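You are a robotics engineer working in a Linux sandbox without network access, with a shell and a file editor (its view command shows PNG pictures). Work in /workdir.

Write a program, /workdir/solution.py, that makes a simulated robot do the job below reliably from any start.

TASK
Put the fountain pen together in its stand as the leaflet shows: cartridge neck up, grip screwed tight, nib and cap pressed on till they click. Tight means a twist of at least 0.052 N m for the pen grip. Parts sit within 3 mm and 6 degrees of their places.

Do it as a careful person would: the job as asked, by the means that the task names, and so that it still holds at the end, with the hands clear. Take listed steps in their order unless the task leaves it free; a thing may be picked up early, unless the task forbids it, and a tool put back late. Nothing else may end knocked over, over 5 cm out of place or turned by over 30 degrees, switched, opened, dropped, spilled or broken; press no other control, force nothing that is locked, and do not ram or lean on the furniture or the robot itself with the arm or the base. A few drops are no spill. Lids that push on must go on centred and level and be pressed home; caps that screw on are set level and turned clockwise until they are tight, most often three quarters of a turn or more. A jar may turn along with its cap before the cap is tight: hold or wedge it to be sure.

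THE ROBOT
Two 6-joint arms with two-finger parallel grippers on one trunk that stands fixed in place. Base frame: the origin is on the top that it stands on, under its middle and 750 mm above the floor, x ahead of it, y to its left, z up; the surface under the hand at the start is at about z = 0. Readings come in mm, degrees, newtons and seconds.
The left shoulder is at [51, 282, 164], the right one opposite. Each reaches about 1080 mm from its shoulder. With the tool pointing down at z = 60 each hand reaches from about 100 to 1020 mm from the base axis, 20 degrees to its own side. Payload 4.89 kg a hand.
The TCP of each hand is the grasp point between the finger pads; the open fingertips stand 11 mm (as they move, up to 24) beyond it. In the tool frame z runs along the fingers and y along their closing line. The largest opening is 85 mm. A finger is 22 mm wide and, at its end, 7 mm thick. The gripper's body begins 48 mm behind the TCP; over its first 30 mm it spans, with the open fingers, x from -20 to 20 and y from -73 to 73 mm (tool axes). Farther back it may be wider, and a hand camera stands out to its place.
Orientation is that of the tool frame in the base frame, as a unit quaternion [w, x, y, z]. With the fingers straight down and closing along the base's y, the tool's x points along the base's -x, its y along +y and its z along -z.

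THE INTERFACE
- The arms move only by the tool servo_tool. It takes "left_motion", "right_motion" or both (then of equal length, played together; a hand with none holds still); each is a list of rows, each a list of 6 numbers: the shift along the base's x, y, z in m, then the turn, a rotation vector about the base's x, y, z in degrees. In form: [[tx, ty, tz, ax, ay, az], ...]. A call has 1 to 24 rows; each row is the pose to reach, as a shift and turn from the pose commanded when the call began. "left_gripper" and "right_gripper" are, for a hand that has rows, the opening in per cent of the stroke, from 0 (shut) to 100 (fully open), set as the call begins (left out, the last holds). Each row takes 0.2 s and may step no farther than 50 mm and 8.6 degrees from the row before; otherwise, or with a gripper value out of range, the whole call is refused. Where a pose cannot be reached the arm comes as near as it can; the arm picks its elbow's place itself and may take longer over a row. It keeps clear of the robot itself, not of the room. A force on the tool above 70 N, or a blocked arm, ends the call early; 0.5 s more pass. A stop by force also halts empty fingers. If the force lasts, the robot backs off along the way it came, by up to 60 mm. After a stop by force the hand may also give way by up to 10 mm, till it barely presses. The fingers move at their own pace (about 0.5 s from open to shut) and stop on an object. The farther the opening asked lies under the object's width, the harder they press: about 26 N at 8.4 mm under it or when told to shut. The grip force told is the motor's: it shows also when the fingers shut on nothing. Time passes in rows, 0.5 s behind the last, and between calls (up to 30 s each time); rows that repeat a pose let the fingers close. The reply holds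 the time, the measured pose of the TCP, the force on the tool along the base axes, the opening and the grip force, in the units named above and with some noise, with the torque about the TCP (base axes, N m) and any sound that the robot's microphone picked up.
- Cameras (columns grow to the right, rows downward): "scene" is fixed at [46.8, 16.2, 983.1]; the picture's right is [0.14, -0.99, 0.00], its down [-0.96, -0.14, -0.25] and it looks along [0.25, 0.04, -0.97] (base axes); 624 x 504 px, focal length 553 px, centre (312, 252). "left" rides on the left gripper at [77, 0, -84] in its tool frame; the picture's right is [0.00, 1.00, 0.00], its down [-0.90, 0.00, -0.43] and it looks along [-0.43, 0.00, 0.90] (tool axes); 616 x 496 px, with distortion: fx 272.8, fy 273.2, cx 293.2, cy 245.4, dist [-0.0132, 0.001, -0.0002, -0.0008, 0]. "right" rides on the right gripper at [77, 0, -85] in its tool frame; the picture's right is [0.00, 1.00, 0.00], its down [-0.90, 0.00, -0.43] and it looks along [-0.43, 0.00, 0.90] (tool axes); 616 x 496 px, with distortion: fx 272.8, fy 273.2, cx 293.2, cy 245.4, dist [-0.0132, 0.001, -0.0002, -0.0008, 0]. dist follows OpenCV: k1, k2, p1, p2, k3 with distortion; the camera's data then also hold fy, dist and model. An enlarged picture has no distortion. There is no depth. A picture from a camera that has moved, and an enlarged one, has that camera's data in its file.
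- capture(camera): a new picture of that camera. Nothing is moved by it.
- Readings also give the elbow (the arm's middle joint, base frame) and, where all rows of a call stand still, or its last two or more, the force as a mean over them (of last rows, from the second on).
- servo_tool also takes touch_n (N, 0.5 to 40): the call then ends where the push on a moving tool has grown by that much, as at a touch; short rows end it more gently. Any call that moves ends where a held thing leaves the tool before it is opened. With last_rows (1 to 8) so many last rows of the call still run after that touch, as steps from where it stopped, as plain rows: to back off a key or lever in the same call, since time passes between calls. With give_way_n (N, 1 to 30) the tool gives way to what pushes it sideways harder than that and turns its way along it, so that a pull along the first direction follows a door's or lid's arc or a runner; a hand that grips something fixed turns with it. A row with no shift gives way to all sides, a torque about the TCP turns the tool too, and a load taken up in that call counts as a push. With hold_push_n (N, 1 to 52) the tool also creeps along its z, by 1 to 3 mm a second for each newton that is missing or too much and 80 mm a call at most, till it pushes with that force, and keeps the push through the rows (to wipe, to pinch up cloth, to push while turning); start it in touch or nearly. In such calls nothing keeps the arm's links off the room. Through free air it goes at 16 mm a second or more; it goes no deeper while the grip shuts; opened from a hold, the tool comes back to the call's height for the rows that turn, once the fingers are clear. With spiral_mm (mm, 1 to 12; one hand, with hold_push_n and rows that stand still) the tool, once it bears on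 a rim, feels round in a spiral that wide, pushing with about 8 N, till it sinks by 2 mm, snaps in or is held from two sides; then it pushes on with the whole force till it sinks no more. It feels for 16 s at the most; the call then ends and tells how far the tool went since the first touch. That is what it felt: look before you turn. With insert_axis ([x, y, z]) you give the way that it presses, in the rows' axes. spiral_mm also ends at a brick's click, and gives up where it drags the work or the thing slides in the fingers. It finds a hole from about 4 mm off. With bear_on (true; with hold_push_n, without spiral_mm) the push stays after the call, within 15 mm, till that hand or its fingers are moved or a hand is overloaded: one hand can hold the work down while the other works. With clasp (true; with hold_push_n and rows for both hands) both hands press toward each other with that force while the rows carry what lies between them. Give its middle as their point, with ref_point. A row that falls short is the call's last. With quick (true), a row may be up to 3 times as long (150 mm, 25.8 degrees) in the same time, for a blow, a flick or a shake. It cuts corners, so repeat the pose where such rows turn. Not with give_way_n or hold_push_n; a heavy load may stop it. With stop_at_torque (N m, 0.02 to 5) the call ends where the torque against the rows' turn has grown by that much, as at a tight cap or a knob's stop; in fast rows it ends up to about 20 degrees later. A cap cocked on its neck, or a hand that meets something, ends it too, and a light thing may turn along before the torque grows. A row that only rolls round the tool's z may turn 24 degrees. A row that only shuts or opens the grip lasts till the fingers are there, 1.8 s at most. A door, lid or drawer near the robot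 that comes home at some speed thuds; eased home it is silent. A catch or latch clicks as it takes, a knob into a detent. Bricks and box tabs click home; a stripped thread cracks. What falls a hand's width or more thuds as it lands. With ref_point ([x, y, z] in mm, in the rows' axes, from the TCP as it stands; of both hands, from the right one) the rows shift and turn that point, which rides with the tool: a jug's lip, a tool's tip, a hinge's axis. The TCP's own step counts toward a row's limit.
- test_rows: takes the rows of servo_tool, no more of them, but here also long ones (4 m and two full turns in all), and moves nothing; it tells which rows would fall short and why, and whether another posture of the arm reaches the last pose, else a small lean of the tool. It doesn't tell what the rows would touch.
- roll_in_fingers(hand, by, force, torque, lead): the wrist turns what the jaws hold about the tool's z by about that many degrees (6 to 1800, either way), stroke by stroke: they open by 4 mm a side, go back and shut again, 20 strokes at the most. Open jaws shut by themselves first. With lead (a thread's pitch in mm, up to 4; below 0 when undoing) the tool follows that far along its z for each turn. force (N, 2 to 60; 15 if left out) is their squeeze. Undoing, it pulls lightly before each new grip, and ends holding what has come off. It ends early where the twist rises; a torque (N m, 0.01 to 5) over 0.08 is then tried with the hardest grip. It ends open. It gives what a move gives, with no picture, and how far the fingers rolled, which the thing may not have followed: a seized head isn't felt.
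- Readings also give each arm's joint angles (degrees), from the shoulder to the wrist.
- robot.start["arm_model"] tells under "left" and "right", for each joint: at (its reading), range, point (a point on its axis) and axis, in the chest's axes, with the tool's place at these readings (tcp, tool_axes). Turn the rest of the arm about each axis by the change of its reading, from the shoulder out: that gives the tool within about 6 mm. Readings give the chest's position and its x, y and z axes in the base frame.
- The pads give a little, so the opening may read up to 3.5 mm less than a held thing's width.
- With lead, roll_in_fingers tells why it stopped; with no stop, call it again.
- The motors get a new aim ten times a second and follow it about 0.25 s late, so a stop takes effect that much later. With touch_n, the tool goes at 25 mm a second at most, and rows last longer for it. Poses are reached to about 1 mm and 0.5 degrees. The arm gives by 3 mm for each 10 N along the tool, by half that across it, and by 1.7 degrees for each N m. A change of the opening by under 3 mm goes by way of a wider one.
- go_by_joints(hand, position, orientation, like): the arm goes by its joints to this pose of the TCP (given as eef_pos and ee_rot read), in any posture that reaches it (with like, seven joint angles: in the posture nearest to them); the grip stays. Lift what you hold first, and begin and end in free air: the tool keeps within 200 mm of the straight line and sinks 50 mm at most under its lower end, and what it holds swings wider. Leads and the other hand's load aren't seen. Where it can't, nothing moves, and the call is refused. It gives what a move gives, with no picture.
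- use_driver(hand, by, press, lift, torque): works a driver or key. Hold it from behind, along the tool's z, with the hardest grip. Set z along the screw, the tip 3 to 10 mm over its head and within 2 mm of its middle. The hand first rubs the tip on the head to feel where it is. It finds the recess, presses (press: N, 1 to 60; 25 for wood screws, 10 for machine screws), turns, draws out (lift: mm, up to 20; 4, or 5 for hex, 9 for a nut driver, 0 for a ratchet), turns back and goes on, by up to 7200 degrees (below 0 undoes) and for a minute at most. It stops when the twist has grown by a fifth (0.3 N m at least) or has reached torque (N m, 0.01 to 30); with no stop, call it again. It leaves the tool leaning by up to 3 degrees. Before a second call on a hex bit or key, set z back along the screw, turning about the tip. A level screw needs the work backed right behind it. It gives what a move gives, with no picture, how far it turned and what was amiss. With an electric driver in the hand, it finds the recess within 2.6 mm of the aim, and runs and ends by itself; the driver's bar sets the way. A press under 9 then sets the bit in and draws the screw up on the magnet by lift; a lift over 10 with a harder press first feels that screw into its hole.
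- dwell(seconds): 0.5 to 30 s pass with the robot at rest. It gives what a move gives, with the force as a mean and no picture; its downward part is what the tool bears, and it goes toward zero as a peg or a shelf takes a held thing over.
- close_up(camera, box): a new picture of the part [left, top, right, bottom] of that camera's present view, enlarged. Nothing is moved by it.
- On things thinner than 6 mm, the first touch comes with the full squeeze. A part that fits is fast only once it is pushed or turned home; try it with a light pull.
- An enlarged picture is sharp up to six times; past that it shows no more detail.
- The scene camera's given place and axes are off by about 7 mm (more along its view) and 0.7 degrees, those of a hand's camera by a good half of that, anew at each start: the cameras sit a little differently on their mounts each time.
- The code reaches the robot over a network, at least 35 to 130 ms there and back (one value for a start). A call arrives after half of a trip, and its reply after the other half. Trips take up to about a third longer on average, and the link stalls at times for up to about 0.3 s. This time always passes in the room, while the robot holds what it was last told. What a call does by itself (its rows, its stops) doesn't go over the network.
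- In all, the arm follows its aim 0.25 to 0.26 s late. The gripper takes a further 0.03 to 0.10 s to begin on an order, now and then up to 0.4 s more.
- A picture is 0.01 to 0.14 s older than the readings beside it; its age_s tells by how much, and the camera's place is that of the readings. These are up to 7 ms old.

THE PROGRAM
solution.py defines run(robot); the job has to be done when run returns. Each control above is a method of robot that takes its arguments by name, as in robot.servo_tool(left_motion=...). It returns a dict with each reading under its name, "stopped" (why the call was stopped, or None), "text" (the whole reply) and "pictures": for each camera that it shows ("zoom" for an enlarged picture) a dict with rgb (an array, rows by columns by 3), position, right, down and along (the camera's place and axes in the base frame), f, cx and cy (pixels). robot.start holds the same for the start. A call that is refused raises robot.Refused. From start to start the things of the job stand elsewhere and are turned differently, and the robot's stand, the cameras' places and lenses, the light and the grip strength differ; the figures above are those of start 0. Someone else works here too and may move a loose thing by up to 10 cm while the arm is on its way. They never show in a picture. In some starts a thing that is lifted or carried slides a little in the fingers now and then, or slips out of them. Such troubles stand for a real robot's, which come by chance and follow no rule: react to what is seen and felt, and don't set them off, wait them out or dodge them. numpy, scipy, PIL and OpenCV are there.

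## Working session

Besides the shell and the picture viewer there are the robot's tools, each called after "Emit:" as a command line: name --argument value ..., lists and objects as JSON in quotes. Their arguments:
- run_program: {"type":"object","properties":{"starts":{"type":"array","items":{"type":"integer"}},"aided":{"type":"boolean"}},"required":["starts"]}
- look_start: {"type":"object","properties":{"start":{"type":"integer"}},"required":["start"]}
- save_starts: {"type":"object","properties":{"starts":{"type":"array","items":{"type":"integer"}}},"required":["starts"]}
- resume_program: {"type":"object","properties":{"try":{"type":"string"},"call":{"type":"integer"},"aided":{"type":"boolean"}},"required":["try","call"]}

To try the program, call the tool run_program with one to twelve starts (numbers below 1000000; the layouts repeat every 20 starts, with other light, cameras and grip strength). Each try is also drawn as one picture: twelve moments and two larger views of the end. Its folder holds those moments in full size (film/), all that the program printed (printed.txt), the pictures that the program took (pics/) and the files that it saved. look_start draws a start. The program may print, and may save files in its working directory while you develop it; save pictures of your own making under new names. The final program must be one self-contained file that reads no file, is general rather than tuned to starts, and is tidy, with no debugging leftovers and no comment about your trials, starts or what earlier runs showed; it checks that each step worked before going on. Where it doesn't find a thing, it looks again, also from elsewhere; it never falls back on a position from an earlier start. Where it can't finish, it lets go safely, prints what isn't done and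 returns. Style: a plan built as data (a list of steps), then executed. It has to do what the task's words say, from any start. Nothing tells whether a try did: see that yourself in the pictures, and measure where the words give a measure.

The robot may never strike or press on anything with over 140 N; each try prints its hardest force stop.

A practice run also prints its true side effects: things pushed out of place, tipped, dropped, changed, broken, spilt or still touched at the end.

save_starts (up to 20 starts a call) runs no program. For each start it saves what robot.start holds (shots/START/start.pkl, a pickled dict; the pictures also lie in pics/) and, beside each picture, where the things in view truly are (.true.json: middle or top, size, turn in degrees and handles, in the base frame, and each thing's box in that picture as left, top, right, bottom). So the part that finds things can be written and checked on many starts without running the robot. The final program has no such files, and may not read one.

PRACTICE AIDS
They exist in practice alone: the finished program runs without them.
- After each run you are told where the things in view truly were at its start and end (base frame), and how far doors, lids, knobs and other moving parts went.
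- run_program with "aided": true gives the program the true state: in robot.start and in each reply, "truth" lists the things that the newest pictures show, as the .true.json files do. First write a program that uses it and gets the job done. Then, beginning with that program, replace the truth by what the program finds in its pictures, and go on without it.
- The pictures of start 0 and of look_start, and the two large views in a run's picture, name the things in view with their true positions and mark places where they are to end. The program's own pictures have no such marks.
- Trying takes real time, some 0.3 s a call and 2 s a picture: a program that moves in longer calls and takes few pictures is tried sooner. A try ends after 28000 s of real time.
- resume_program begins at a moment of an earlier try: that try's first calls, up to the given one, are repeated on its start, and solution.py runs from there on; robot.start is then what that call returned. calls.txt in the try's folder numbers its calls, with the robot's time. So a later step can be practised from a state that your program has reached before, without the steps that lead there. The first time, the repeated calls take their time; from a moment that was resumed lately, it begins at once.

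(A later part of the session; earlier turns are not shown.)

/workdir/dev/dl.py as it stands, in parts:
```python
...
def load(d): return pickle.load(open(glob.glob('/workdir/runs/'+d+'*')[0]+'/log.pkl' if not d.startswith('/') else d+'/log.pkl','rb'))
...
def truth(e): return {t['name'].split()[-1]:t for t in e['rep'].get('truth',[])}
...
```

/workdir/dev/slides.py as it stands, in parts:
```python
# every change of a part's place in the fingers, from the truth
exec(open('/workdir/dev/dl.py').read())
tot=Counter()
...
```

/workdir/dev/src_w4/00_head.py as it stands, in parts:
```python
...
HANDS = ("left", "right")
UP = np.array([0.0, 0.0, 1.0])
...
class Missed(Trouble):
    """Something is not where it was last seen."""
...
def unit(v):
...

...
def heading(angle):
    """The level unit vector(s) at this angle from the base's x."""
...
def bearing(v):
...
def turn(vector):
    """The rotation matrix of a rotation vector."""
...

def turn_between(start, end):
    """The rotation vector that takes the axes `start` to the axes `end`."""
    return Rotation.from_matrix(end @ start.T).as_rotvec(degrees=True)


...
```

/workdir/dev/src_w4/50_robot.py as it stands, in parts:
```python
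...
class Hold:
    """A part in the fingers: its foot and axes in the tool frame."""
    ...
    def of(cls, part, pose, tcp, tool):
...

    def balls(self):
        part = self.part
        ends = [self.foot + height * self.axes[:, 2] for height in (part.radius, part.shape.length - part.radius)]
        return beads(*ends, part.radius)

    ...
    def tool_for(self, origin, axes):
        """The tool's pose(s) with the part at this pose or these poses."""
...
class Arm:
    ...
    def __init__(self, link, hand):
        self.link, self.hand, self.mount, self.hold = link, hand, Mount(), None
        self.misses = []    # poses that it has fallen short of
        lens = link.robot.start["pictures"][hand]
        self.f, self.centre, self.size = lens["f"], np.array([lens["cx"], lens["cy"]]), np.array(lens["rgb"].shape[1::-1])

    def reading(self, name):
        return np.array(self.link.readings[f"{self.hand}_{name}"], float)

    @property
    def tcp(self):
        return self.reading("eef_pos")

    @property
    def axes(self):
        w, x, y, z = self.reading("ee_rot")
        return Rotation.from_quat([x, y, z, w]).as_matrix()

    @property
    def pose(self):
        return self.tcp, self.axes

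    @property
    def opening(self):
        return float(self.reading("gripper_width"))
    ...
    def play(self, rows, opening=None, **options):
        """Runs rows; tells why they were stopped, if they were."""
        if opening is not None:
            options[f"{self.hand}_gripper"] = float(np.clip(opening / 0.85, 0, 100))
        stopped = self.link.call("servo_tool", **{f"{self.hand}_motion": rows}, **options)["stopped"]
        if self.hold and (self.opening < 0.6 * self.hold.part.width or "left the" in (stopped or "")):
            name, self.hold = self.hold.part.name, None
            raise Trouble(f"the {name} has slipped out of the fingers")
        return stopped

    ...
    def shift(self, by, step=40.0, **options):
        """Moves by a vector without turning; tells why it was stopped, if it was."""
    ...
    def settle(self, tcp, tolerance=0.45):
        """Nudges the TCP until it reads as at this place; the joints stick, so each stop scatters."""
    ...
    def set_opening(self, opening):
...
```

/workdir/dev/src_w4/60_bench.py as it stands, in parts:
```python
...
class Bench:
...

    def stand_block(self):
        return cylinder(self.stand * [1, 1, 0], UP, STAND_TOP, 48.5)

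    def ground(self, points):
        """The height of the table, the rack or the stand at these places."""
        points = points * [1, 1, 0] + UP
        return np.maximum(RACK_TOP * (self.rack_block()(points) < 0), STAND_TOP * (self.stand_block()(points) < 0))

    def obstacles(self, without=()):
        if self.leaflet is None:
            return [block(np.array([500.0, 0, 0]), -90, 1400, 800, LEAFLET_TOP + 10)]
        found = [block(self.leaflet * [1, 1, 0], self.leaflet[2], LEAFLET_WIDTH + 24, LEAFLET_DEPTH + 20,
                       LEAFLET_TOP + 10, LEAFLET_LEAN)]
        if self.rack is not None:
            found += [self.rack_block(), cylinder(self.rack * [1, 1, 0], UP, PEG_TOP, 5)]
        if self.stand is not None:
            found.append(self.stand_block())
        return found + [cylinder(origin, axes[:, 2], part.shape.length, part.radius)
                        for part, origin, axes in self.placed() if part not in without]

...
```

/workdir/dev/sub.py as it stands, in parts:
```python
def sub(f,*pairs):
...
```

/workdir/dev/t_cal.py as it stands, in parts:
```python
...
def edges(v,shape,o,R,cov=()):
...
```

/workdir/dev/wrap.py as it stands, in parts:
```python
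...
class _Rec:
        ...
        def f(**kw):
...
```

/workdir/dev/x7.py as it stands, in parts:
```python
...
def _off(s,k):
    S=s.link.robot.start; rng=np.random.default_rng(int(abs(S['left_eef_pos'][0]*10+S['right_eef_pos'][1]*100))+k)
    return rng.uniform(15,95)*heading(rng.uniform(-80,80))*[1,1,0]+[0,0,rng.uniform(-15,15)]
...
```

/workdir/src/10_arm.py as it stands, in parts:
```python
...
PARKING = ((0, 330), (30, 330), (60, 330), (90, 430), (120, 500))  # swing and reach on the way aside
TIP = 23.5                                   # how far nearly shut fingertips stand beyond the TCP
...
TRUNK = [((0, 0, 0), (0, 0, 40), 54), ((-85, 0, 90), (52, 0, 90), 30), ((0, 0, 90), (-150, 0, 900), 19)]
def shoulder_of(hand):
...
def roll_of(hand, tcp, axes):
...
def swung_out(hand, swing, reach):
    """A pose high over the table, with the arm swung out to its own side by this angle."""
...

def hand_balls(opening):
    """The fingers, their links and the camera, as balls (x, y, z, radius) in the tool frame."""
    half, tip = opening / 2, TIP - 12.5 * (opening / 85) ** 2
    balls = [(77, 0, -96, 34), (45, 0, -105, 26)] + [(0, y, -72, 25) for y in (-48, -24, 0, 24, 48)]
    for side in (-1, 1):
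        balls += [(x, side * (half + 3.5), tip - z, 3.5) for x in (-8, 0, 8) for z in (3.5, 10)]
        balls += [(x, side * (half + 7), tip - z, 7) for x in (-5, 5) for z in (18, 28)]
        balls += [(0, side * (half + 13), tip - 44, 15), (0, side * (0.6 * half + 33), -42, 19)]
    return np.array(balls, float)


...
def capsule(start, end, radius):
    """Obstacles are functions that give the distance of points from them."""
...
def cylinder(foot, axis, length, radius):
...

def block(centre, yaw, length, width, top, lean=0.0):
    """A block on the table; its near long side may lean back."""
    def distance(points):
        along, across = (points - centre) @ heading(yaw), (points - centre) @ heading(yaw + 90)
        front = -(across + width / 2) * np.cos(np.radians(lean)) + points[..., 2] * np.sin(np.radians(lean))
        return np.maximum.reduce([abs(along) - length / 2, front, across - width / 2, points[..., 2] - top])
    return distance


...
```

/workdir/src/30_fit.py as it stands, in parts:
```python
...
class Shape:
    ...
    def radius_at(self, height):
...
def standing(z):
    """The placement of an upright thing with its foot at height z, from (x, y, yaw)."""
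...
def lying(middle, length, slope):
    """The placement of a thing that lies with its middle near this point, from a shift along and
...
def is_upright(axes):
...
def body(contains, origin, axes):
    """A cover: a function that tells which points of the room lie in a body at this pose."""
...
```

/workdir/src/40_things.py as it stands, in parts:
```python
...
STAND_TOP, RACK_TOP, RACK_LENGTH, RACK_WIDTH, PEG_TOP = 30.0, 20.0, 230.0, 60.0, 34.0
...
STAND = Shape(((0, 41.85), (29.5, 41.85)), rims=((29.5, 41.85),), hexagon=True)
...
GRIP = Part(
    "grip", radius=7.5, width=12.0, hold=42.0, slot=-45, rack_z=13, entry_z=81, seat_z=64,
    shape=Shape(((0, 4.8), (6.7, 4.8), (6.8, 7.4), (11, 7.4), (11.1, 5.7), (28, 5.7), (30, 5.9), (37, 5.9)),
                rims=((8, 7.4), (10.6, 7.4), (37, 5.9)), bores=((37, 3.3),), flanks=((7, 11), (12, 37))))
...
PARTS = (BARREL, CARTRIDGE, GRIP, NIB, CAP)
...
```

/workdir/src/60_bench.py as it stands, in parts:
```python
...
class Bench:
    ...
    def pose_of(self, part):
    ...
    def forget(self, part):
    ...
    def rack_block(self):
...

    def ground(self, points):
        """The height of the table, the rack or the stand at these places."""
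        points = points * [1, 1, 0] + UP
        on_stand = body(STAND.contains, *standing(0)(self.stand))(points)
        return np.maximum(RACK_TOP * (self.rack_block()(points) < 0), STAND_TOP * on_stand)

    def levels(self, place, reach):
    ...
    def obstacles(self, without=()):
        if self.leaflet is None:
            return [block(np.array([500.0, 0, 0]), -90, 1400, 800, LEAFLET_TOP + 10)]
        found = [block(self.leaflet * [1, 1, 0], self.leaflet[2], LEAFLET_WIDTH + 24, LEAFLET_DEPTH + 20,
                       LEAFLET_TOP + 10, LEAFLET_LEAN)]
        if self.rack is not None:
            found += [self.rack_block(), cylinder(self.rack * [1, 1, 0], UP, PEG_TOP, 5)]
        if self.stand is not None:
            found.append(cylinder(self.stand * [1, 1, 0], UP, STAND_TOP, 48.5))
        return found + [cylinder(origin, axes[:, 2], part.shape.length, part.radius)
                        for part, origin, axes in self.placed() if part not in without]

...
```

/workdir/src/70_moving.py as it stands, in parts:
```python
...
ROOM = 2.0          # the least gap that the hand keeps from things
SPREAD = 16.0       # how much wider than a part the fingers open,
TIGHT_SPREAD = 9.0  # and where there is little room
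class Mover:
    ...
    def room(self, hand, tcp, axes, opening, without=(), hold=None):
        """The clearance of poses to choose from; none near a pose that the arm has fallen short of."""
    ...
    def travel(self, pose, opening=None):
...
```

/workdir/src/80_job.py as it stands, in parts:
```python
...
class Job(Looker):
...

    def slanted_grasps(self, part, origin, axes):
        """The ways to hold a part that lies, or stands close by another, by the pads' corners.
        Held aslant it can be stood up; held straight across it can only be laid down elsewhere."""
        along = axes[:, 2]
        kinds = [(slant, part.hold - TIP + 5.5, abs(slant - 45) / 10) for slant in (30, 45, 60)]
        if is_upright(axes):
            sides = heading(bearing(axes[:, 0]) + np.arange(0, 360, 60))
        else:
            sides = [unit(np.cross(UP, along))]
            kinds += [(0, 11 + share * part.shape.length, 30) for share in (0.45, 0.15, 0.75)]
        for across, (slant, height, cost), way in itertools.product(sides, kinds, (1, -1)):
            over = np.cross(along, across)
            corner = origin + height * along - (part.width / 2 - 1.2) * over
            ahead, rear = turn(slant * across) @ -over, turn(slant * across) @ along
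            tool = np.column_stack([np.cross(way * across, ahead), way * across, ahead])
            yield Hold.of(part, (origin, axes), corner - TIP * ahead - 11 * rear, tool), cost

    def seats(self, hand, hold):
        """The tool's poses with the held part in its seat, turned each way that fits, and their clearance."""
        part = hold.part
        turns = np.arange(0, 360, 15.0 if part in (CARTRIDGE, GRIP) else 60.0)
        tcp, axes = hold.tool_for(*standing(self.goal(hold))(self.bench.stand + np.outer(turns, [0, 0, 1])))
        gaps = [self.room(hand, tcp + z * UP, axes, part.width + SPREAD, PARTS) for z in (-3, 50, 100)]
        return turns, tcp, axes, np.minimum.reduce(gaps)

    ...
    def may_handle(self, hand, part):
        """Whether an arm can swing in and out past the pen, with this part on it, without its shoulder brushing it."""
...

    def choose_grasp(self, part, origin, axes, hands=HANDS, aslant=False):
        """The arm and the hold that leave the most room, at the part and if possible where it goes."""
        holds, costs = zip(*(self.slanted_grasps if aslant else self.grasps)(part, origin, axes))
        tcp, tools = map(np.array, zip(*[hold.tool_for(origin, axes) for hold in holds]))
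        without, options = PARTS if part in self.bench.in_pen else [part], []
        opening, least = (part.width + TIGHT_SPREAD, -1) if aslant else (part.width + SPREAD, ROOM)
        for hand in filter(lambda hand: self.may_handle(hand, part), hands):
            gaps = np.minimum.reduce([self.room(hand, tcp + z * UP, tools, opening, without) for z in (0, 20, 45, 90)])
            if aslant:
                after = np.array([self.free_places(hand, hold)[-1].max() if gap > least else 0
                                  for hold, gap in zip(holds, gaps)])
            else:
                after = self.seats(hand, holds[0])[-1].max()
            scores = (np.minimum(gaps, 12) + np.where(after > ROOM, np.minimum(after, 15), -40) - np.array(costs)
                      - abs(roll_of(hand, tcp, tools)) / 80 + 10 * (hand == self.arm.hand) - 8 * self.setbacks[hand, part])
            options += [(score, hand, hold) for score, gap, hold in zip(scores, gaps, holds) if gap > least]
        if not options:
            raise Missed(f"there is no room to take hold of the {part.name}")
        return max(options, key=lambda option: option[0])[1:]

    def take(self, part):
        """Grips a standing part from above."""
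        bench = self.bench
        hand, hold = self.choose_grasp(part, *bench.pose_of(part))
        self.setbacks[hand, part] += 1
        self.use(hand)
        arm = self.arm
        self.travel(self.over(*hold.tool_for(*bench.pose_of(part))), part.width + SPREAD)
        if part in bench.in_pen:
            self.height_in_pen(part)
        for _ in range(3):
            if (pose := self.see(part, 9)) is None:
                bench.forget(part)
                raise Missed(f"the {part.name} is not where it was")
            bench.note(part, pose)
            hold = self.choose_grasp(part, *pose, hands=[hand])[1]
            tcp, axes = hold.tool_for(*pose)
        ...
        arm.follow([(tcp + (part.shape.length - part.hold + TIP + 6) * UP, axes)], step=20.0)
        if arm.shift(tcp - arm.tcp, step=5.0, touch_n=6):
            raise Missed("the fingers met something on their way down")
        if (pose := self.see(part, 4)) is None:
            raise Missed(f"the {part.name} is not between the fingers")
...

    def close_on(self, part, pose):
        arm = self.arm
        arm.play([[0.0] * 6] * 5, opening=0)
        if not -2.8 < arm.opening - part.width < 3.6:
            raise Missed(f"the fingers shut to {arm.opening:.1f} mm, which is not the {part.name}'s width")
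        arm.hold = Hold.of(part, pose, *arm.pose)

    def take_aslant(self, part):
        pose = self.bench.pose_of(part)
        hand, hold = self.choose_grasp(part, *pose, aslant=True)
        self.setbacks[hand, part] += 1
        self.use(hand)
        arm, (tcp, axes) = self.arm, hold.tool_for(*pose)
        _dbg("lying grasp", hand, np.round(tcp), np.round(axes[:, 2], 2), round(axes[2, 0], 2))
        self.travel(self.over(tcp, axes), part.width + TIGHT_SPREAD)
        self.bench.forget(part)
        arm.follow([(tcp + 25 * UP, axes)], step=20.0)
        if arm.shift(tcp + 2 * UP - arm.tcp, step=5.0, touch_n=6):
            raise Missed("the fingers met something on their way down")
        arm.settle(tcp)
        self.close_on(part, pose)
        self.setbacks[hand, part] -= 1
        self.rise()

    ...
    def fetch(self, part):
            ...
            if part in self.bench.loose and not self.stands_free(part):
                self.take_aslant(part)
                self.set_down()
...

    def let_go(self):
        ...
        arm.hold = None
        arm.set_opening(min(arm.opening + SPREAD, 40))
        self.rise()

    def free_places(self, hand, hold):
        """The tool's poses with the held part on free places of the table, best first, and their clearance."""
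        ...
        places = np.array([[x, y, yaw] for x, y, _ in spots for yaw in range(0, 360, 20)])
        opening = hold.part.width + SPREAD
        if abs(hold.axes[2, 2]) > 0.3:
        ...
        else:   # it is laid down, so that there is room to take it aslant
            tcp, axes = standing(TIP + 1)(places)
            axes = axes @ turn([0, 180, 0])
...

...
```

```bash
cd /workdir && python3 - <<'E'
exec(open('/workdir/dev/sub.py').read())
sub('src/10_arm.py',('''def hand_balls(opening):
    """The fingers, their links and the camera, as balls (x, y, z, radius) in the tool frame."""
    half, tip = opening / 2, TIP - 12.5 * (opening / 85) ** 2
''','''def tip_length(opening):
    return TIP - 12.5 * (opening / 85) ** 2


def hand_balls(opening):
    """The fingers, their links and the camera, as balls (x, y, z, radius) in the tool frame."""
    half, tip = opening / 2, tip_length(opening)
'''),
('''def block(centre''','''def hexagon(centre, yaw, half_width, top):
    flats = heading(yaw + np.array([0.0, 60.0, 120.0]))
    return lambda points: np.maximum(np.abs((points - centre) @ flats.T).max(-1) - half_width, points[..., 2] - top)


def block(centre'''))
sub('src/60_bench.py',('''    def ground(self, points):''','''    def stand_block(self):
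        return hexagon(self.stand * [1, 1, 0], self.stand[2], STAND.radius_at(0) + 1, STAND_TOP)

    def ground(self, points):'''),
('''        on_stand = body(STAND.contains, *standing(0)(self.stand))(points)
        return np.maximum(RACK_TOP * (self.rack_block()(points) < 0), STAND_TOP * on_stand)
''','''        return np.maximum(RACK_TOP * (self.rack_block()(points) < 0), STAND_TOP * (self.stand_block()(points) < 0))
'''),
('found.append(cylinder(self.stand * [1, 1, 0], UP, STAND_TOP, 48.5))','found.append(self.stand_block())'))
sub('src/50_robot.py',('''    def balls(self):
        part = self.part
''','''    @property
    def width(self):
        """What lies between the pads: the part's width, or its length if it is held by its ends."""
        return self.part.shape.length if abs(self.axes[1, 2]) > 0.7 else self.part.width

    def balls(self):
        part = self.part
'''),
('''        self.misses = []    # poses that it has fallen short of
''','''        self.gripped = 0.0  # the opening when the fingers shut on the held part
        self.misses = []    # poses that it has fallen short of
'''),
('self.opening < 0.6 * self.hold.part.width','self.opening < self.gripped - 3.2'))
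s=open('/workdir/src/80_job.py').read()
a=s.index('    def slanted_grasps'); b=s.index('    def seats')
s=s[:a]+'''    def makeshift_grasps(self, part, origin, axes):
        """The ways to hold a part that lies, or stands close by another, with the pads' lower edges.
        Held aslant it can be stood up; held straight across or by its ends it can only be laid down elsewhere."""
        along, length, depth = axes[:, 2], part.shape.length, part.width / 2 - 1.2
        kinds = [(slant, part.hold - TIP + 5.5, abs(slant - 45) / 10) for slant in (30, 45, 60)]
        if is_upright(axes):
            sides = heading(bearing(axes[:, 0]) + np.arange(0, 360, 60))
        else:
            sides = [unit(np.cross(UP, along))]
            kinds += [(0, 11 + share * length, 30) for share in (0.45, 0.15, 0.75)]
            over = np.cross(along, sides[0])
            for aside, way in itertools.product((0, 7, -7), (1, -1)):
                tcp = origin + length / 2 * along + aside * sides[0] + (tip_length(length) - depth) * over
                yield Hold.of(part, (origin, axes), tcp, axes_from(way * along, -over)), 35 + abs(aside) / 3
        for across, (slant, height, cost), way in itertools.product(sides, kinds, (1, -1)):
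            over = np.cross(along, across)
            ahead, rear = turn(slant * across) @ -over, turn(slant * across) @ along
            tcp = origin + height * along - depth * over - TIP * ahead - 11 * rear
            yield Hold.of(part, (origin, axes), tcp, axes_from(way * across, ahead)), cost

'''+s[b:]
a=s.index('    def choose_grasp'); b=s.index('        if not options:')
s=s[:a]+'''    def choose_grasp(self, part, origin, axes, hands=HANDS, makeshift=False):
        """The arm and the hold that leave the most room, at the part and if possible where it goes."""
        grasps = list((self.makeshift_grasps if makeshift else self.grasps)(part, origin, axes))
        spread, least = (TIGHT_SPREAD, -1) if makeshift else (SPREAD, ROOM)
        without, options = PARTS if part in self.bench.in_pen else [part], []
        for hand in filter(lambda hand: self.may_handle(hand, part), hands):
            at_seat = None if makeshift else self.seats(hand, grasps[0][0])[-1].max()
            for hold, cost in grasps:
                tcp, tool = hold.tool_for(origin, axes)
                gap = self.room(hand, tcp + np.outer([0, 20, 45, 90], UP), np.array([tool] * 4),
                                hold.width + spread, without).min()
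                if gap > least:
                    after = self.free_places(hand, hold)[-1].max() if makeshift else at_seat
                    cost += abs(roll_of(hand, tcp, tool)) / 80 + 8 * self.setbacks[hand, part] + 10 * (hand != self.arm.hand)
                    options.append((min(gap, 12) + (min(after, 15) if after > ROOM else -70) - cost, hand, hold))
'''+s[b:]
open('/workdir/src/80_job.py','w').write(s)
sub('src/00_head.py',('''def turn_between(''','''def axes_from(y, z):
    return np.stack([np.cross(y, z), y, z], axis=-1)


def turn_between('''))
sub('src/80_job.py',
('''        if arm.shift(tcp - arm.tcp, step=5.0, touch_n=6):
            raise Missed("the fingers met something on their way down")
''','''        self.reach_down(tcp)
'''),
('''    def close_on(self, part, pose):
        arm = self.arm
        arm.play([[0.0] * 6] * 5, opening=0)
        if not -2.8 < arm.opening - part.width < 3.6:
            raise Missed(f"the fingers shut to {arm.opening:.1f} mm, which is not the {part.name}'s width")
        arm.hold = Hold.of(part, pose, *arm.pose)

    def take_aslant(self, part):
        pose = self.bench.pose_of(part)
        hand, hold = self.choose_grasp(part, *pose, aslant=True)
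''','''    def reach_down(self, tcp):
        arm = self.arm
        if arm.shift(tcp + UP - arm.tcp, step=5.0, touch_n=6) and arm.tcp[2] > tcp[2] + 2:
            raise Missed("the fingers met something on their way down")

    def close_on(self, part, pose):
        arm = self.arm
        arm.play([[0.0] * 6] * 5, opening=0)
        hold = Hold.of(part, pose, *arm.pose)
        if not -2.8 < arm.opening - hold.width < 3.6:
            raise Missed(f"the fingers shut to {arm.opening:.1f} mm, which is not the {part.name}'s width")
        arm.hold, arm.gripped = hold, arm.opening

    def take_makeshift(self, part):
        """Picks up a part that lies or is hemmed in, with a squeeze too light to shoot it off the pads' edges."""
        pose = self.bench.pose_of(part)
        hand, hold = self.choose_grasp(part, *pose, makeshift=True)
'''),
('self.travel(self.over(tcp, axes), part.width + TIGHT_SPREAD)','self.travel(self.over(tcp, axes), hold.width + TIGHT_SPREAD)'),
('''        if arm.shift(tcp + 2 * UP - arm.tcp, step=5.0, touch_n=6):
            raise Missed("the fingers met something on their way down")
        arm.settle(tcp)
        self.close_on(part, pose)
''','''        self.reach_down(tcp + UP)
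        arm.settle(tcp)
        self.close_on(part, pose)
        arm.set_opening(arm.opening - 4.5)
'''),
('self.take_aslant(part)','self.take_makeshift(part)'),
('''        arm.set_opening(min(arm.opening + SPREAD, 40))
''','''        if arm.reading("finger_force") > 2 or arm.opening < 15:
            arm.set_opening(arm.opening + SPREAD)
'''),
('opening = hold.part.width + SPREAD','opening = hold.width + SPREAD'),
('standing(TIP + 1)(places)','standing(tip_length(hold.width) + 1)(places)'),
('round(axes[2, 0], 2))','round(axes[2, 0], 2), hold.width)'))
E
cat > dev/cover.py <<'E'
# how many synthetic rest poses can be grasped
exec(open('/workdir/dev/dl.py').read())
def _dbg(*a): pass
class R:
    Refused=Exception
    def __init__(s): s.start=pickle.load(open(sorted(glob.glob('/workdir/shots/*/start.pkl'))[0],'rb'))
def layouts():
    out={}
    for d in sorted(glob.glob('/workdir/runs/02[0128]_*')):
        n=int(d.split('start')[-1])%20
        if n in out: continue
        T={}
        for e in load(d)[:30]:
            if 'pic' in e:
                for k,v in truth(e).items(): T.setdefault(k,v)
        out[n]=T
    return out
if not os.path.exists('/tmp/lay.pkl'): pickle.dump(layouts(),open('/tmp/lay.pkl','wb'))
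LAY=pickle.load(open('/tmp/lay.pkl','rb'))
def job(T,part):
    j=Job(R()); b=j.bench; xyz=lambda n:np.r_[T[n]['centre'][:2],T[n]['yaw']].astype(float)
    b.stand,b.rack,b.leaflet=xyz('stand'),xyz('rack'),xyz('leaflet'); b.loose[GRIP]=standing(0)(xyz('grip')); src=b.pose_of(part)[0]
    for p in PARTS[:PARTS.index(part)+1]:
        b.forget(p)
        if p is not part: b.in_pen[p]=(0,0)
    j.arm=j.arms['right']; p,a=swung_out('left',*PARKING[-1]); q=Rotation.from_matrix(a).as_quat(); j.link.readings['left_eef_pos']=p; j.link.readings['left_ee_rot']=[q[3],*q[:3]]
    j.free_places=lambda h,hold:(0,0,np.array([15.]))
    return j,src
def rest(j,part,src,rng):
    b=j.bench; L=part.shape.length; r=part.radius
    for _ in range(200):
        p=src+rng.uniform(0,1)*(b.stand-src); p[2]=0; p+=np.r_[rng.normal(0,15,2),0]; yaw=rng.uniform(0,360)
        z=float(b.ground(p)); obs=b.obstacles()+[capsule(*t) for t in TRUNK]+[cylinder(shoulder_of(h)*[1,1,0],UP,100,75) for h in HANDS]
        gap=lambda p,yaw,z:min(o(p+np.outer(np.linspace(-L/2,L/2,12),heading(yaw))+(z+r+1.2)*UP).min() for o in obs)-r
        if gap(p,yaw,z)<-.9: continue
        go=abs(rng.normal(0,60)); d=heading(yaw+90); hit=False
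        while go>0:
            q=p+d; go-=1; z=min(z,float(b.ground(q+(-r-2)*d)))
            if gap(q,yaw,z)<-1:
                k=max((-2,2),key=lambda k:gap(q,yaw+k,z)); hit=True
                if gap(q,yaw+k,z)>-1 and rng.uniform()<.93: yaw+=k; d=heading(yaw+90)
                else: break
            p=q
        if abs(b.ground(p)-z)>1: continue
        return lying(p+(z+part.width/2)*UP,L,0)(np.array([0,0,yaw])),hit,z
rng=np.random.default_rng(int(sys.argv[1])); C=Counter(); F=[]
for n,T in LAY.items():
    for part in PARTS:
        j,src=job(T,part)
        for k in range(4):
            j.bench.forget(part); pose,hit,z=rest(j,part,src,rng); j.bench.loose[part]=pose
            try: h,hold=j.choose_grasp(part,*pose,makeshift=True); res='ends' if hold.width>30 else 'across' if abs(hold.axes[2,2])<.3 else 'slant'
            except Missed: res='none'; F.append((n,part.name,pose))
            C[hit,z,res]+=1
print(sorted(C.items())); print(len(F)/sum(C.values()),Counter(f[1] for f in F),Counter(f[0] for f in F)); pickle.dump(F,open('/tmp/F.pkl','wb'))
E
time python3 dev/cover.py 0
```

```text
[((False, 0.0, 'across'), 25), ((False, 0.0, 'ends'), 12), ((False, 0.0, 'none'), 2), ((False, 0.0, 'slant'), 94), ((False, 20.0, 'across'), 11), ((False, 20.0, 'ends'), 4), ((False, 20.0, 'none'), 1), ((False, 20.0, 'slant'), 36), ((False, 30.0, 'across'), 2), ((False, 30.0, 'ends'), 2), ((False, 30.0, 'slant'), 14), ((True, 0.0, 'across'), 30), ((True, 0.0, 'ends'), 42), ((True, 0.0, 'none'), 50), ((True, 0.0, 'slant'), 22), ((True, 20.0, 'across'), 18), ((True, 20.0, 'ends'), 4), ((True, 20.0, 'none'), 1), ((True, 20.0, 'slant'), 9), ((True, 30.0, 'across'), 4), ((True, 30.0, 'ends'), 6), ((True, 30.0, 'none'), 3), ((True, 30.0, 'slant'), 8)]
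0.1425 Counter({'nib': 20, 'cap': 12, 'cartridge': 10, 'grip': 8, 'barrel': 7}) Counter({11: 8, 19: 6, 1: 6, 12: 5, 15: 4, 8: 4, 17: 3, 3: 3, 2: 3, 6: 3, 16: 2, 14: 2, 5: 2, 18: 1, 10: 1, 4: 1, 9: 1, 0: 1, 7: 1})
real	1m36.:00s
user	1m6.320s
sys	0m0.576s
```

```bash
cd /workdir; wc -l src/*.py; cat dev/build.sh; ls runs | tail -20
```

```text
   74 src/00_head.py
  212 src/10_arm.py
   50 src/20_view.py
  231 src/30_fit.py
   66 src/40_things.py
  133 src/45_survey.py
  173 src/50_robot.py
  100 src/60_bench.py
   95 src/70_moving.py
  283 src/75_looking.py
  429 src/80_job.py
 1846 total
#!/bin/bash
# build.sh final | dev [extra files]
cd /workdir
if [ "$1" = final ]; then cat src/*.py > solution.py; else shift; cat src/*.py "$@" dev/wrap.py > solution.py; fi
python3 -m py_compile solution.py && wc -l solution.py
026_start3
026_start8
027_start1
027_start12
027_start16
027_start2
027_start5
027_start9
028_start1
028_start12
028_start13
028_start18
028_start19
028_start2
028_start34
028_start5
028_start6
028_start7
028_start8
028_start9
```

```bash
cd /workdir; cat src/00_head.py src/10_arm.py src/20_view.py
```

```text
"""Puts the fountain pen together in its stand.

The hand cameras find the stand, the rack, the parts and the leaflet, and are calibrated on the
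stand's outline.  PLAN lists the leaflet's steps; each is carried out by whichever arm has room for
it, checked by sight and feel, and tried again if it did not work.
Lengths are in mm, angles in degrees, places in the base frame.
"""
import contextlib
import copy
import itertools
from collections import Counter
from dataclasses import dataclass, field

import cv2
import numpy as np
from scipy.optimize import least_squares
from scipy.spatial.transform import Rotation

HANDS = ("left", "right")
UP = np.array([0.0, 0.0, 1.0])


class Trouble(Exception):
    """A step did not work; the message says what was seen or felt."""


class Missed(Trouble):
    """Something is not where it was last seen."""


class NoWay(Trouble):
    """An arm cannot get to a pose."""


def unit(v):
    v = np.asarray(v, float)
    return v / np.maximum(np.linalg.norm(v, axis=-1, keepdims=True), 1e-9)


def wrap(angle, period=360.0):
    return (angle + period / 2) % period - period / 2


def heading(angle):
    """The level unit vector(s) at this angle from the base's x."""
    a = np.radians(angle)
    return np.stack([np.cos(a), np.sin(a), np.zeros_like(a)], axis=-1)


def bearing(v):
    return float(np.degrees(np.arctan2(v[1], v[0])))


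def turn(vector):
    """The rotation matrix of a rotation vector."""
    return Rotation.from_rotvec(vector, degrees=True).as_matrix()


def axes_from(y, z):
    return np.stack([np.cross(y, z), y, z], axis=-1)


def turn_between(start, end):
    """The rotation vector that takes the axes `start` to the axes `end`."""
    return Rotation.from_matrix(end @ start.T).as_rotvec(degrees=True)


def angle_between(a, b):
    return float(np.degrees(np.arccos(np.clip(unit(a) @ unit(b), -1, 1))))


def level_distance(a, b):
    return float(np.hypot(a[0] - b[0], a[1] - b[1]))


# ---------------------------------------------------------------- the arms and the room they need

SIDE = {"left": 1.0, "right": -1.0}
UPPER_ARM, FOREARM, WRIST_LINK, HAND_LENGTH, WRIST_OFFSET = 425.0, 392.0, 100.0, 242.0, 134.0
SHOULDER_SWEEP, SHOULDER_UNDERSIDE = 218.0, 95.0  # the room that the shoulder takes as the arm swings
ROLL_LIMIT = 171.0
HIGH = 430.0                                 # the TCP's height where it is over everything on the table
PARKING = ((0, 330), (30, 330), (60, 330), (90, 430), (120, 500))  # swing and reach on the way aside
TIP = 23.5                                   # how far nearly shut fingertips stand beyond the TCP
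CAMERA_PLACE = np.array([77.0, 0.0, -84.0])  # in the tool frame, as drawn
CAMERA_AXES = turn([0, -25.5, 0]) @ np.array([[0.0, -1, 0], [1, 0, 0], [0, 0, 1]])
TRUNK = [((0, 0, 0), (0, 0, 40), 54), ((-85, 0, 90), (52, 0, 90), 30), ((0, 0, 90), (-150, 0, 900), 19)]


def shoulder_of(hand):
    return np.array([60.0, 420.0 * SIDE[hand], 164.0])


def arm_plane(hand, tcp, axis):
    """For TCP places and tool z axes: the arm's outward and sideways directions, the direction
    of its wrist link, and the wrist's distance along the outward direction."""
    side = SIDE[hand]
    wrist = tcp - HAND_LENGTH * axis - shoulder_of(hand)
    reach = np.sqrt(np.maximum(wrist[..., 0] ** 2 + wrist[..., 1] ** 2 - WRIST_OFFSET ** 2, 0))
    swing = side * np.degrees(np.arctan2(side * wrist[..., 1], wrist[..., 0]) + np.arctan2(WRIST_OFFSET, reach))
    outward, sideways = heading(swing), heading(swing + 90 * side)
    return outward, sideways, unit(side * np.cross(axis, sideways)), reach


def tool_axes(hand, tcp, axis, roll):
    """The tool's axes (as columns) when the last joint stands at `roll`."""
    link = arm_plane(hand, tcp, axis)[2]
    roll = np.radians(roll)[..., None]
    x = -link * np.cos(roll) + np.cross(axis, link) * np.sin(roll)
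    return np.stack([x, np.cross(axis, x), axis], axis=-1)


def roll_of(hand, tcp, axes):
    link = arm_plane(hand, tcp, axes[..., 2])[2]
    x = axes[..., 0]
    return np.degrees(np.arctan2(np.sum(x * np.cross(axes[..., 2], link), -1), -np.sum(x * link, -1)))


def pointing_down(yaw):
    """Tool axes with the fingers straight down and the camera looking toward `yaw`."""
    return np.column_stack([-heading(yaw), heading(yaw + 90), -UP])


def swung_out(hand, swing, reach):
    """A pose high over the table, with the arm swung out to its own side by this angle."""
    side = SIDE[hand]
    tcp = (shoulder_of(hand) * [1, 1, 0] + reach * heading(side * swing)
           - WRIST_OFFSET * heading(side * (swing + 90)) + HIGH * UP)
    return tcp, tool_axes(hand, tcp, -UP, np.array(0.0))


def arm_links(hand, tcp, axis):
    """The links as capsules (from, to, radius), and whether the joints allow each pose."""
    outward, sideways, link, reach = arm_plane(hand, tcp, axis)
    shoulder = np.broadcast_to(shoulder_of(hand), tcp.shape)
    wrist = tcp - HAND_LENGTH * axis
    pivot = wrist - WRIST_LINK * link
    out, up = np.sum((pivot - shoulder) * outward, -1), pivot[..., 2] - shoulder[..., 2]
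    span = np.hypot(out, up)
    lift = np.arctan2(out, up) - np.arccos(np.clip(
        (UPPER_ARM ** 2 + span ** 2 - FOREARM ** 2) / (2 * UPPER_ARM * span), -1, 1))
    elbow = shoulder + UPPER_ARM * (np.sin(lift)[..., None] * outward + np.cos(lift)[..., None] * UP)
    allowed = ((reach > 40) & (span > 166) & (span < 800) & (lift > np.radians(-90)) & (outward[..., 0] > -0.95)
               & (abs(np.sum(axis * sideways, -1)) < 0.87))
    return allowed, [
        (shoulder * [1, 1, 0], shoulder, 70), (shoulder, shoulder - 150 * sideways, 64),
        (shoulder - 138 * sideways, elbow - 138 * sideways, 56), (elbow - 150 * sideways, elbow, 64),
        (elbow - 7 * sideways, pivot + 127 * sideways, 44), (pivot + 150 * sideways, pivot, 46),
        (pivot - 20 * link, wrist, 46), (wrist - 20 * axis, tcp - 100 * axis, 46)]


def tip_length(opening):
    return TIP - 12.5 * (opening / 85) ** 2


def hand_balls(opening):
    """The fingers, their links and the camera, as balls (x, y, z, radius) in the tool frame."""
    half, tip = opening / 2, tip_length(opening)
    balls = [(77, 0, -96, 34), (45, 0, -105, 26)] + [(0, y, -72, 25) for y in (-48, -24, 0, 24, 48)]
    for side in (-1, 1):
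        balls += [(x, side * (half + 3.5), tip - z, 3.5) for x in (-8, 0, 8) for z in (3.5, 10)]
        balls += [(x, side * (half + 7), tip - z, 7) for x in (-5, 5) for z in (18, 28)]
        balls += [(0, side * (half + 13), tip - 44, 15), (0, side * (0.6 * half + 33), -42, 19)]
    return np.array(balls, float)


def beads(start, end, radius, count=10):
    """A capsule as a row of balls."""
    return np.column_stack([np.linspace(start, end, count), np.full(count, radius)])


def in_gripper(points, opening):
    """Whether points in the tool frame lie in the fingers or the gripper's body, or next to the pads."""
    x, y, z = np.moveaxis(np.abs(points) * [1, 1, 0] + points * [0, 0, 1], -1, 0)
    back = TIP + 1 - z
    finger = (back > 0) & (x < np.where(back < 30, 12, 20)) & (y > opening / 2 - 0.5) & (y < opening / 2 + 9 + 0.8 * back)
    return (z > -75) & (finger | (z < -40) & (x < 30) & (y < 73))


def to_capsule(points, start, end, radius):
    start, along = np.asarray(start, float), np.subtract(end, start, dtype=float)
    start, along = start[..., None, :], along[..., None, :]
    t = np.clip(np.sum((points - start) * along, -1) / np.sum(along * along, -1), 0, 1)
    return np.linalg.norm(points - start - t[..., None] * along, axis=-1) - radius


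def capsule(start, end, radius):
    """Obstacles are functions that give the distance of points from them."""
    return lambda points: to_capsule(points, start, end, radius)


def cylinder(foot, axis, length, radius):
    def distance(points):
        along = (points - foot) @ axis
        return np.maximum.reduce([np.linalg.norm(points - foot - along[..., None] * axis, axis=-1) - radius,
                                  -along, along - length])
    return distance


def hexagon(centre, yaw, half_width, top):
    flats = heading(yaw + np.array([0.0, 60.0, 120.0]))
    return lambda points: np.maximum(np.abs((points - centre) @ flats.T).max(-1) - half_width, points[..., 2] - top)


def block(centre, yaw, length, width, top, lean=0.0):
    """A block on the table; its near long side may lean back."""
    def distance(points):
        along, across = (points - centre) @ heading(yaw), (points - centre) @ heading(yaw + 90)
        front = -(across + width / 2) * np.cos(np.radians(lean)) + points[..., 2] * np.sin(np.radians(lean))
        return np.maximum.reduce([abs(along) - length / 2, front, across - width / 2, points[..., 2] - top])
    return distance


def clearance(hand, tcp, axes, opening, obstacles, load=None):
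    """For each pose, the least gap between arm, hand and load and the robot, table and obstacles."""
    allowed, links = arm_links(hand, tcp, axes[..., 2])
    balls = hand_balls(opening) if load is None else np.vstack([hand_balls(opening), load])
    points = [tcp[:, None] + np.einsum("nij,kj->nki", axes, balls[:, :3])]
    radii = [balls[:, 3]]
    for (start, end, radius), count in zip(links[:2:-1], (5, 3, 4, 8, 3)):
        points.append(start[:, None] + np.linspace(0, 1, count)[:, None] * (end - start)[:, None])
        radii.append(np.full(count, radius))
    points, radii = np.concatenate(points, axis=1), np.concatenate(radii)
    gaps = np.minimum.reduce([points[..., 2] + 8] + [obstacle(points) for obstacle in obstacles]
                             + [to_capsule(points, *part) for part in TRUNK]) - radii
    outer = len(balls) + 8
    own = np.minimum.reduce([to_capsule(points[:, :outer], *link) for link in links[:3]]) - radii[:outer] - 8
    forearm = to_capsule(points[:, :len(balls)], *links[4]) - radii[:len(balls)]
    gap = np.minimum.reduce([gaps.min(1), own.min(1), forearm.min(1)])
    return np.where(allowed & (abs(roll_of(hand, tcp, axes)) <= ROLL_LIMIT + 2), gap, -99.0)


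def sweep(hand, start, end, step=40.0):
    """Poses on the straight way between two poses (TCP, axes), at most a row's length apart."""
    (p0, r0), (p1, r1) = start, end
    a, b = roll_of(hand, p0, r0), roll_of(hand, p1, r1)
    count = max(1, int(np.ceil(max(np.linalg.norm(p1 - p0) / step, abs(b - a) / 8))))
    while True:
        t = np.linspace(0, 1, count + 1)
        tcp = p0 + t[:, None] * (p1 - p0)
        axes = tool_axes(hand, tcp, unit(r0[:, 2] + t[:, None] * (r1[:, 2] - r0[:, 2])), a + t * (b - a))
        steps = Rotation.from_matrix(axes[1:] @ axes[:-1].transpose(0, 2, 1)).magnitude()
        if np.degrees(steps.max()) < 8 or count > 150:
            return tcp, axes
        count += 1 + count // 8


def find_route(hand, start, end, gap_at):
    """The poses of a clear way from start to end, or None.  `gap_at` gives the clearance of poses.
    The way goes straight if it can, else over and around, and never comes closer than its ends do."""
    (p0, r0), (p1, r1) = start, end
    end_gaps = gap_at(np.array([p0, p1]), np.array([r0, r1]))
    rolls = roll_of(hand, p0, r0), roll_of(hand, p1, r1)

    def between(place, share):
        axis = unit(r0[:, 2] + share * (r1[:, 2] - r0[:, 2]))
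        return place, tool_axes(hand, place, axis, np.array(rolls[0] + share * (rolls[1] - rolls[0])))

    def is_clear(a, b):
        tcp, axes = sweep(hand, a, b, step=10.0)
        needed = np.minimum.reduce([np.full(len(tcp), 14.0)] + [
            gap - 1.5 + 0.1 * np.linalg.norm(tcp - p, axis=1) for gap, p in zip(end_gaps, (p0, p1))])
        return bool(np.all(gap_at(tcp, axes) >= needed))

    routes = [[start, end]]
    for rise in (0, 30, 70, 120, 180, 260):
        z = max(p0[2], p1[2]) + rise
        over = [(np.array([p[0], p[1], z]), r) for p, r in (start, end)]
        routes.append([start, *over, end])
        for x, y in itertools.product((190, 260, 330), (-260, -130, 0, 130, 260)):
            place = np.array([x, y, z], float)
            routes.append([start, over[0], between(place, 0.5), over[1], end])
            routes.append([start, over[0], between(place, 0), between(place, 1), over[1], end])
    routes.sort(key=lambda way: 25 * len(way) + sum(np.linalg.norm(b[0] - a[0]) for a, b in zip(way, way[1:])))
    known = {}
    for way in routes:
        for a, b in zip(way, way[1:]):
            key = np.round(np.r_[a[0], a[1].ravel(), b[0], b[1].ravel()], 2).tobytes()
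            if key not in known:
                known[key] = is_clear(a, b)
            if not known[key]:
                break
        else:
            return way
    return None


# ---------------------------------------------------------------- pictures

@dataclass
class Mount:
    """How a camera truly sits, against its given place: shift and turn in its own axes."""
    error: np.ndarray = field(default_factory=lambda: np.zeros(6))
    offset: np.ndarray = field(default_factory=lambda: np.zeros(3))  # of its given place from the TCP readings
    calibrated: bool = False


class View:
    """A picture without distortion, with the geometry to go between it and the room."""

    def __init__(self, picture, mount, pose=None, covers=()):
        self.rgb, self.mount, self.pose, self.covers = picture["rgb"], mount, pose, list(covers)
        self.f, self.centre = picture["f"], np.array([picture["cx"], picture["cy"]]) - 0.5
        self.given_place = np.array(picture["position"], float)
        self.given_axes = Rotation.from_matrix(
            np.column_stack([picture["right"], picture["down"], picture["along"]])).as_matrix()
        self.size, self.fields = np.array(self.rgb.shape[1::-1]), {}

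    def camera(self, error=None):
        error = self.mount.error if error is None else error
        return self.given_place - self.mount.offset + self.given_axes @ error[:3], self.given_axes @ turn(error[3:])

    @property
    def eye(self):
        return self.camera()[0]

    def project(self, points, error=None):
        place, axes = self.camera(error)
        local = (np.asarray(points, float) - place) @ axes
        return self.centre + self.f * local[..., :2] / np.maximum(local[..., 2:], 1.0)

    def rays(self, pixels):
        flat = (np.asarray(pixels, float) - self.centre) / self.f
        return np.concatenate([flat, np.ones_like(flat[..., :1])], axis=-1) @ self.camera()[1].T

    def at_height(self, pixels, z):
        rays = self.rays(pixels)
        return self.eye + rays * ((z - self.eye[2]) / np.minimum(rays[..., 2:], -1e-3))

    def shows(self, pixels, margin=2):
        return np.all((pixels >= margin) & (pixels <= self.size - 1 - margin), axis=-1)

    def pixels_per_mm(self, point):
        place, axes = self.camera()
        return self.f / max(float((point - place) @ axes[:, 2]), 1.0)
```

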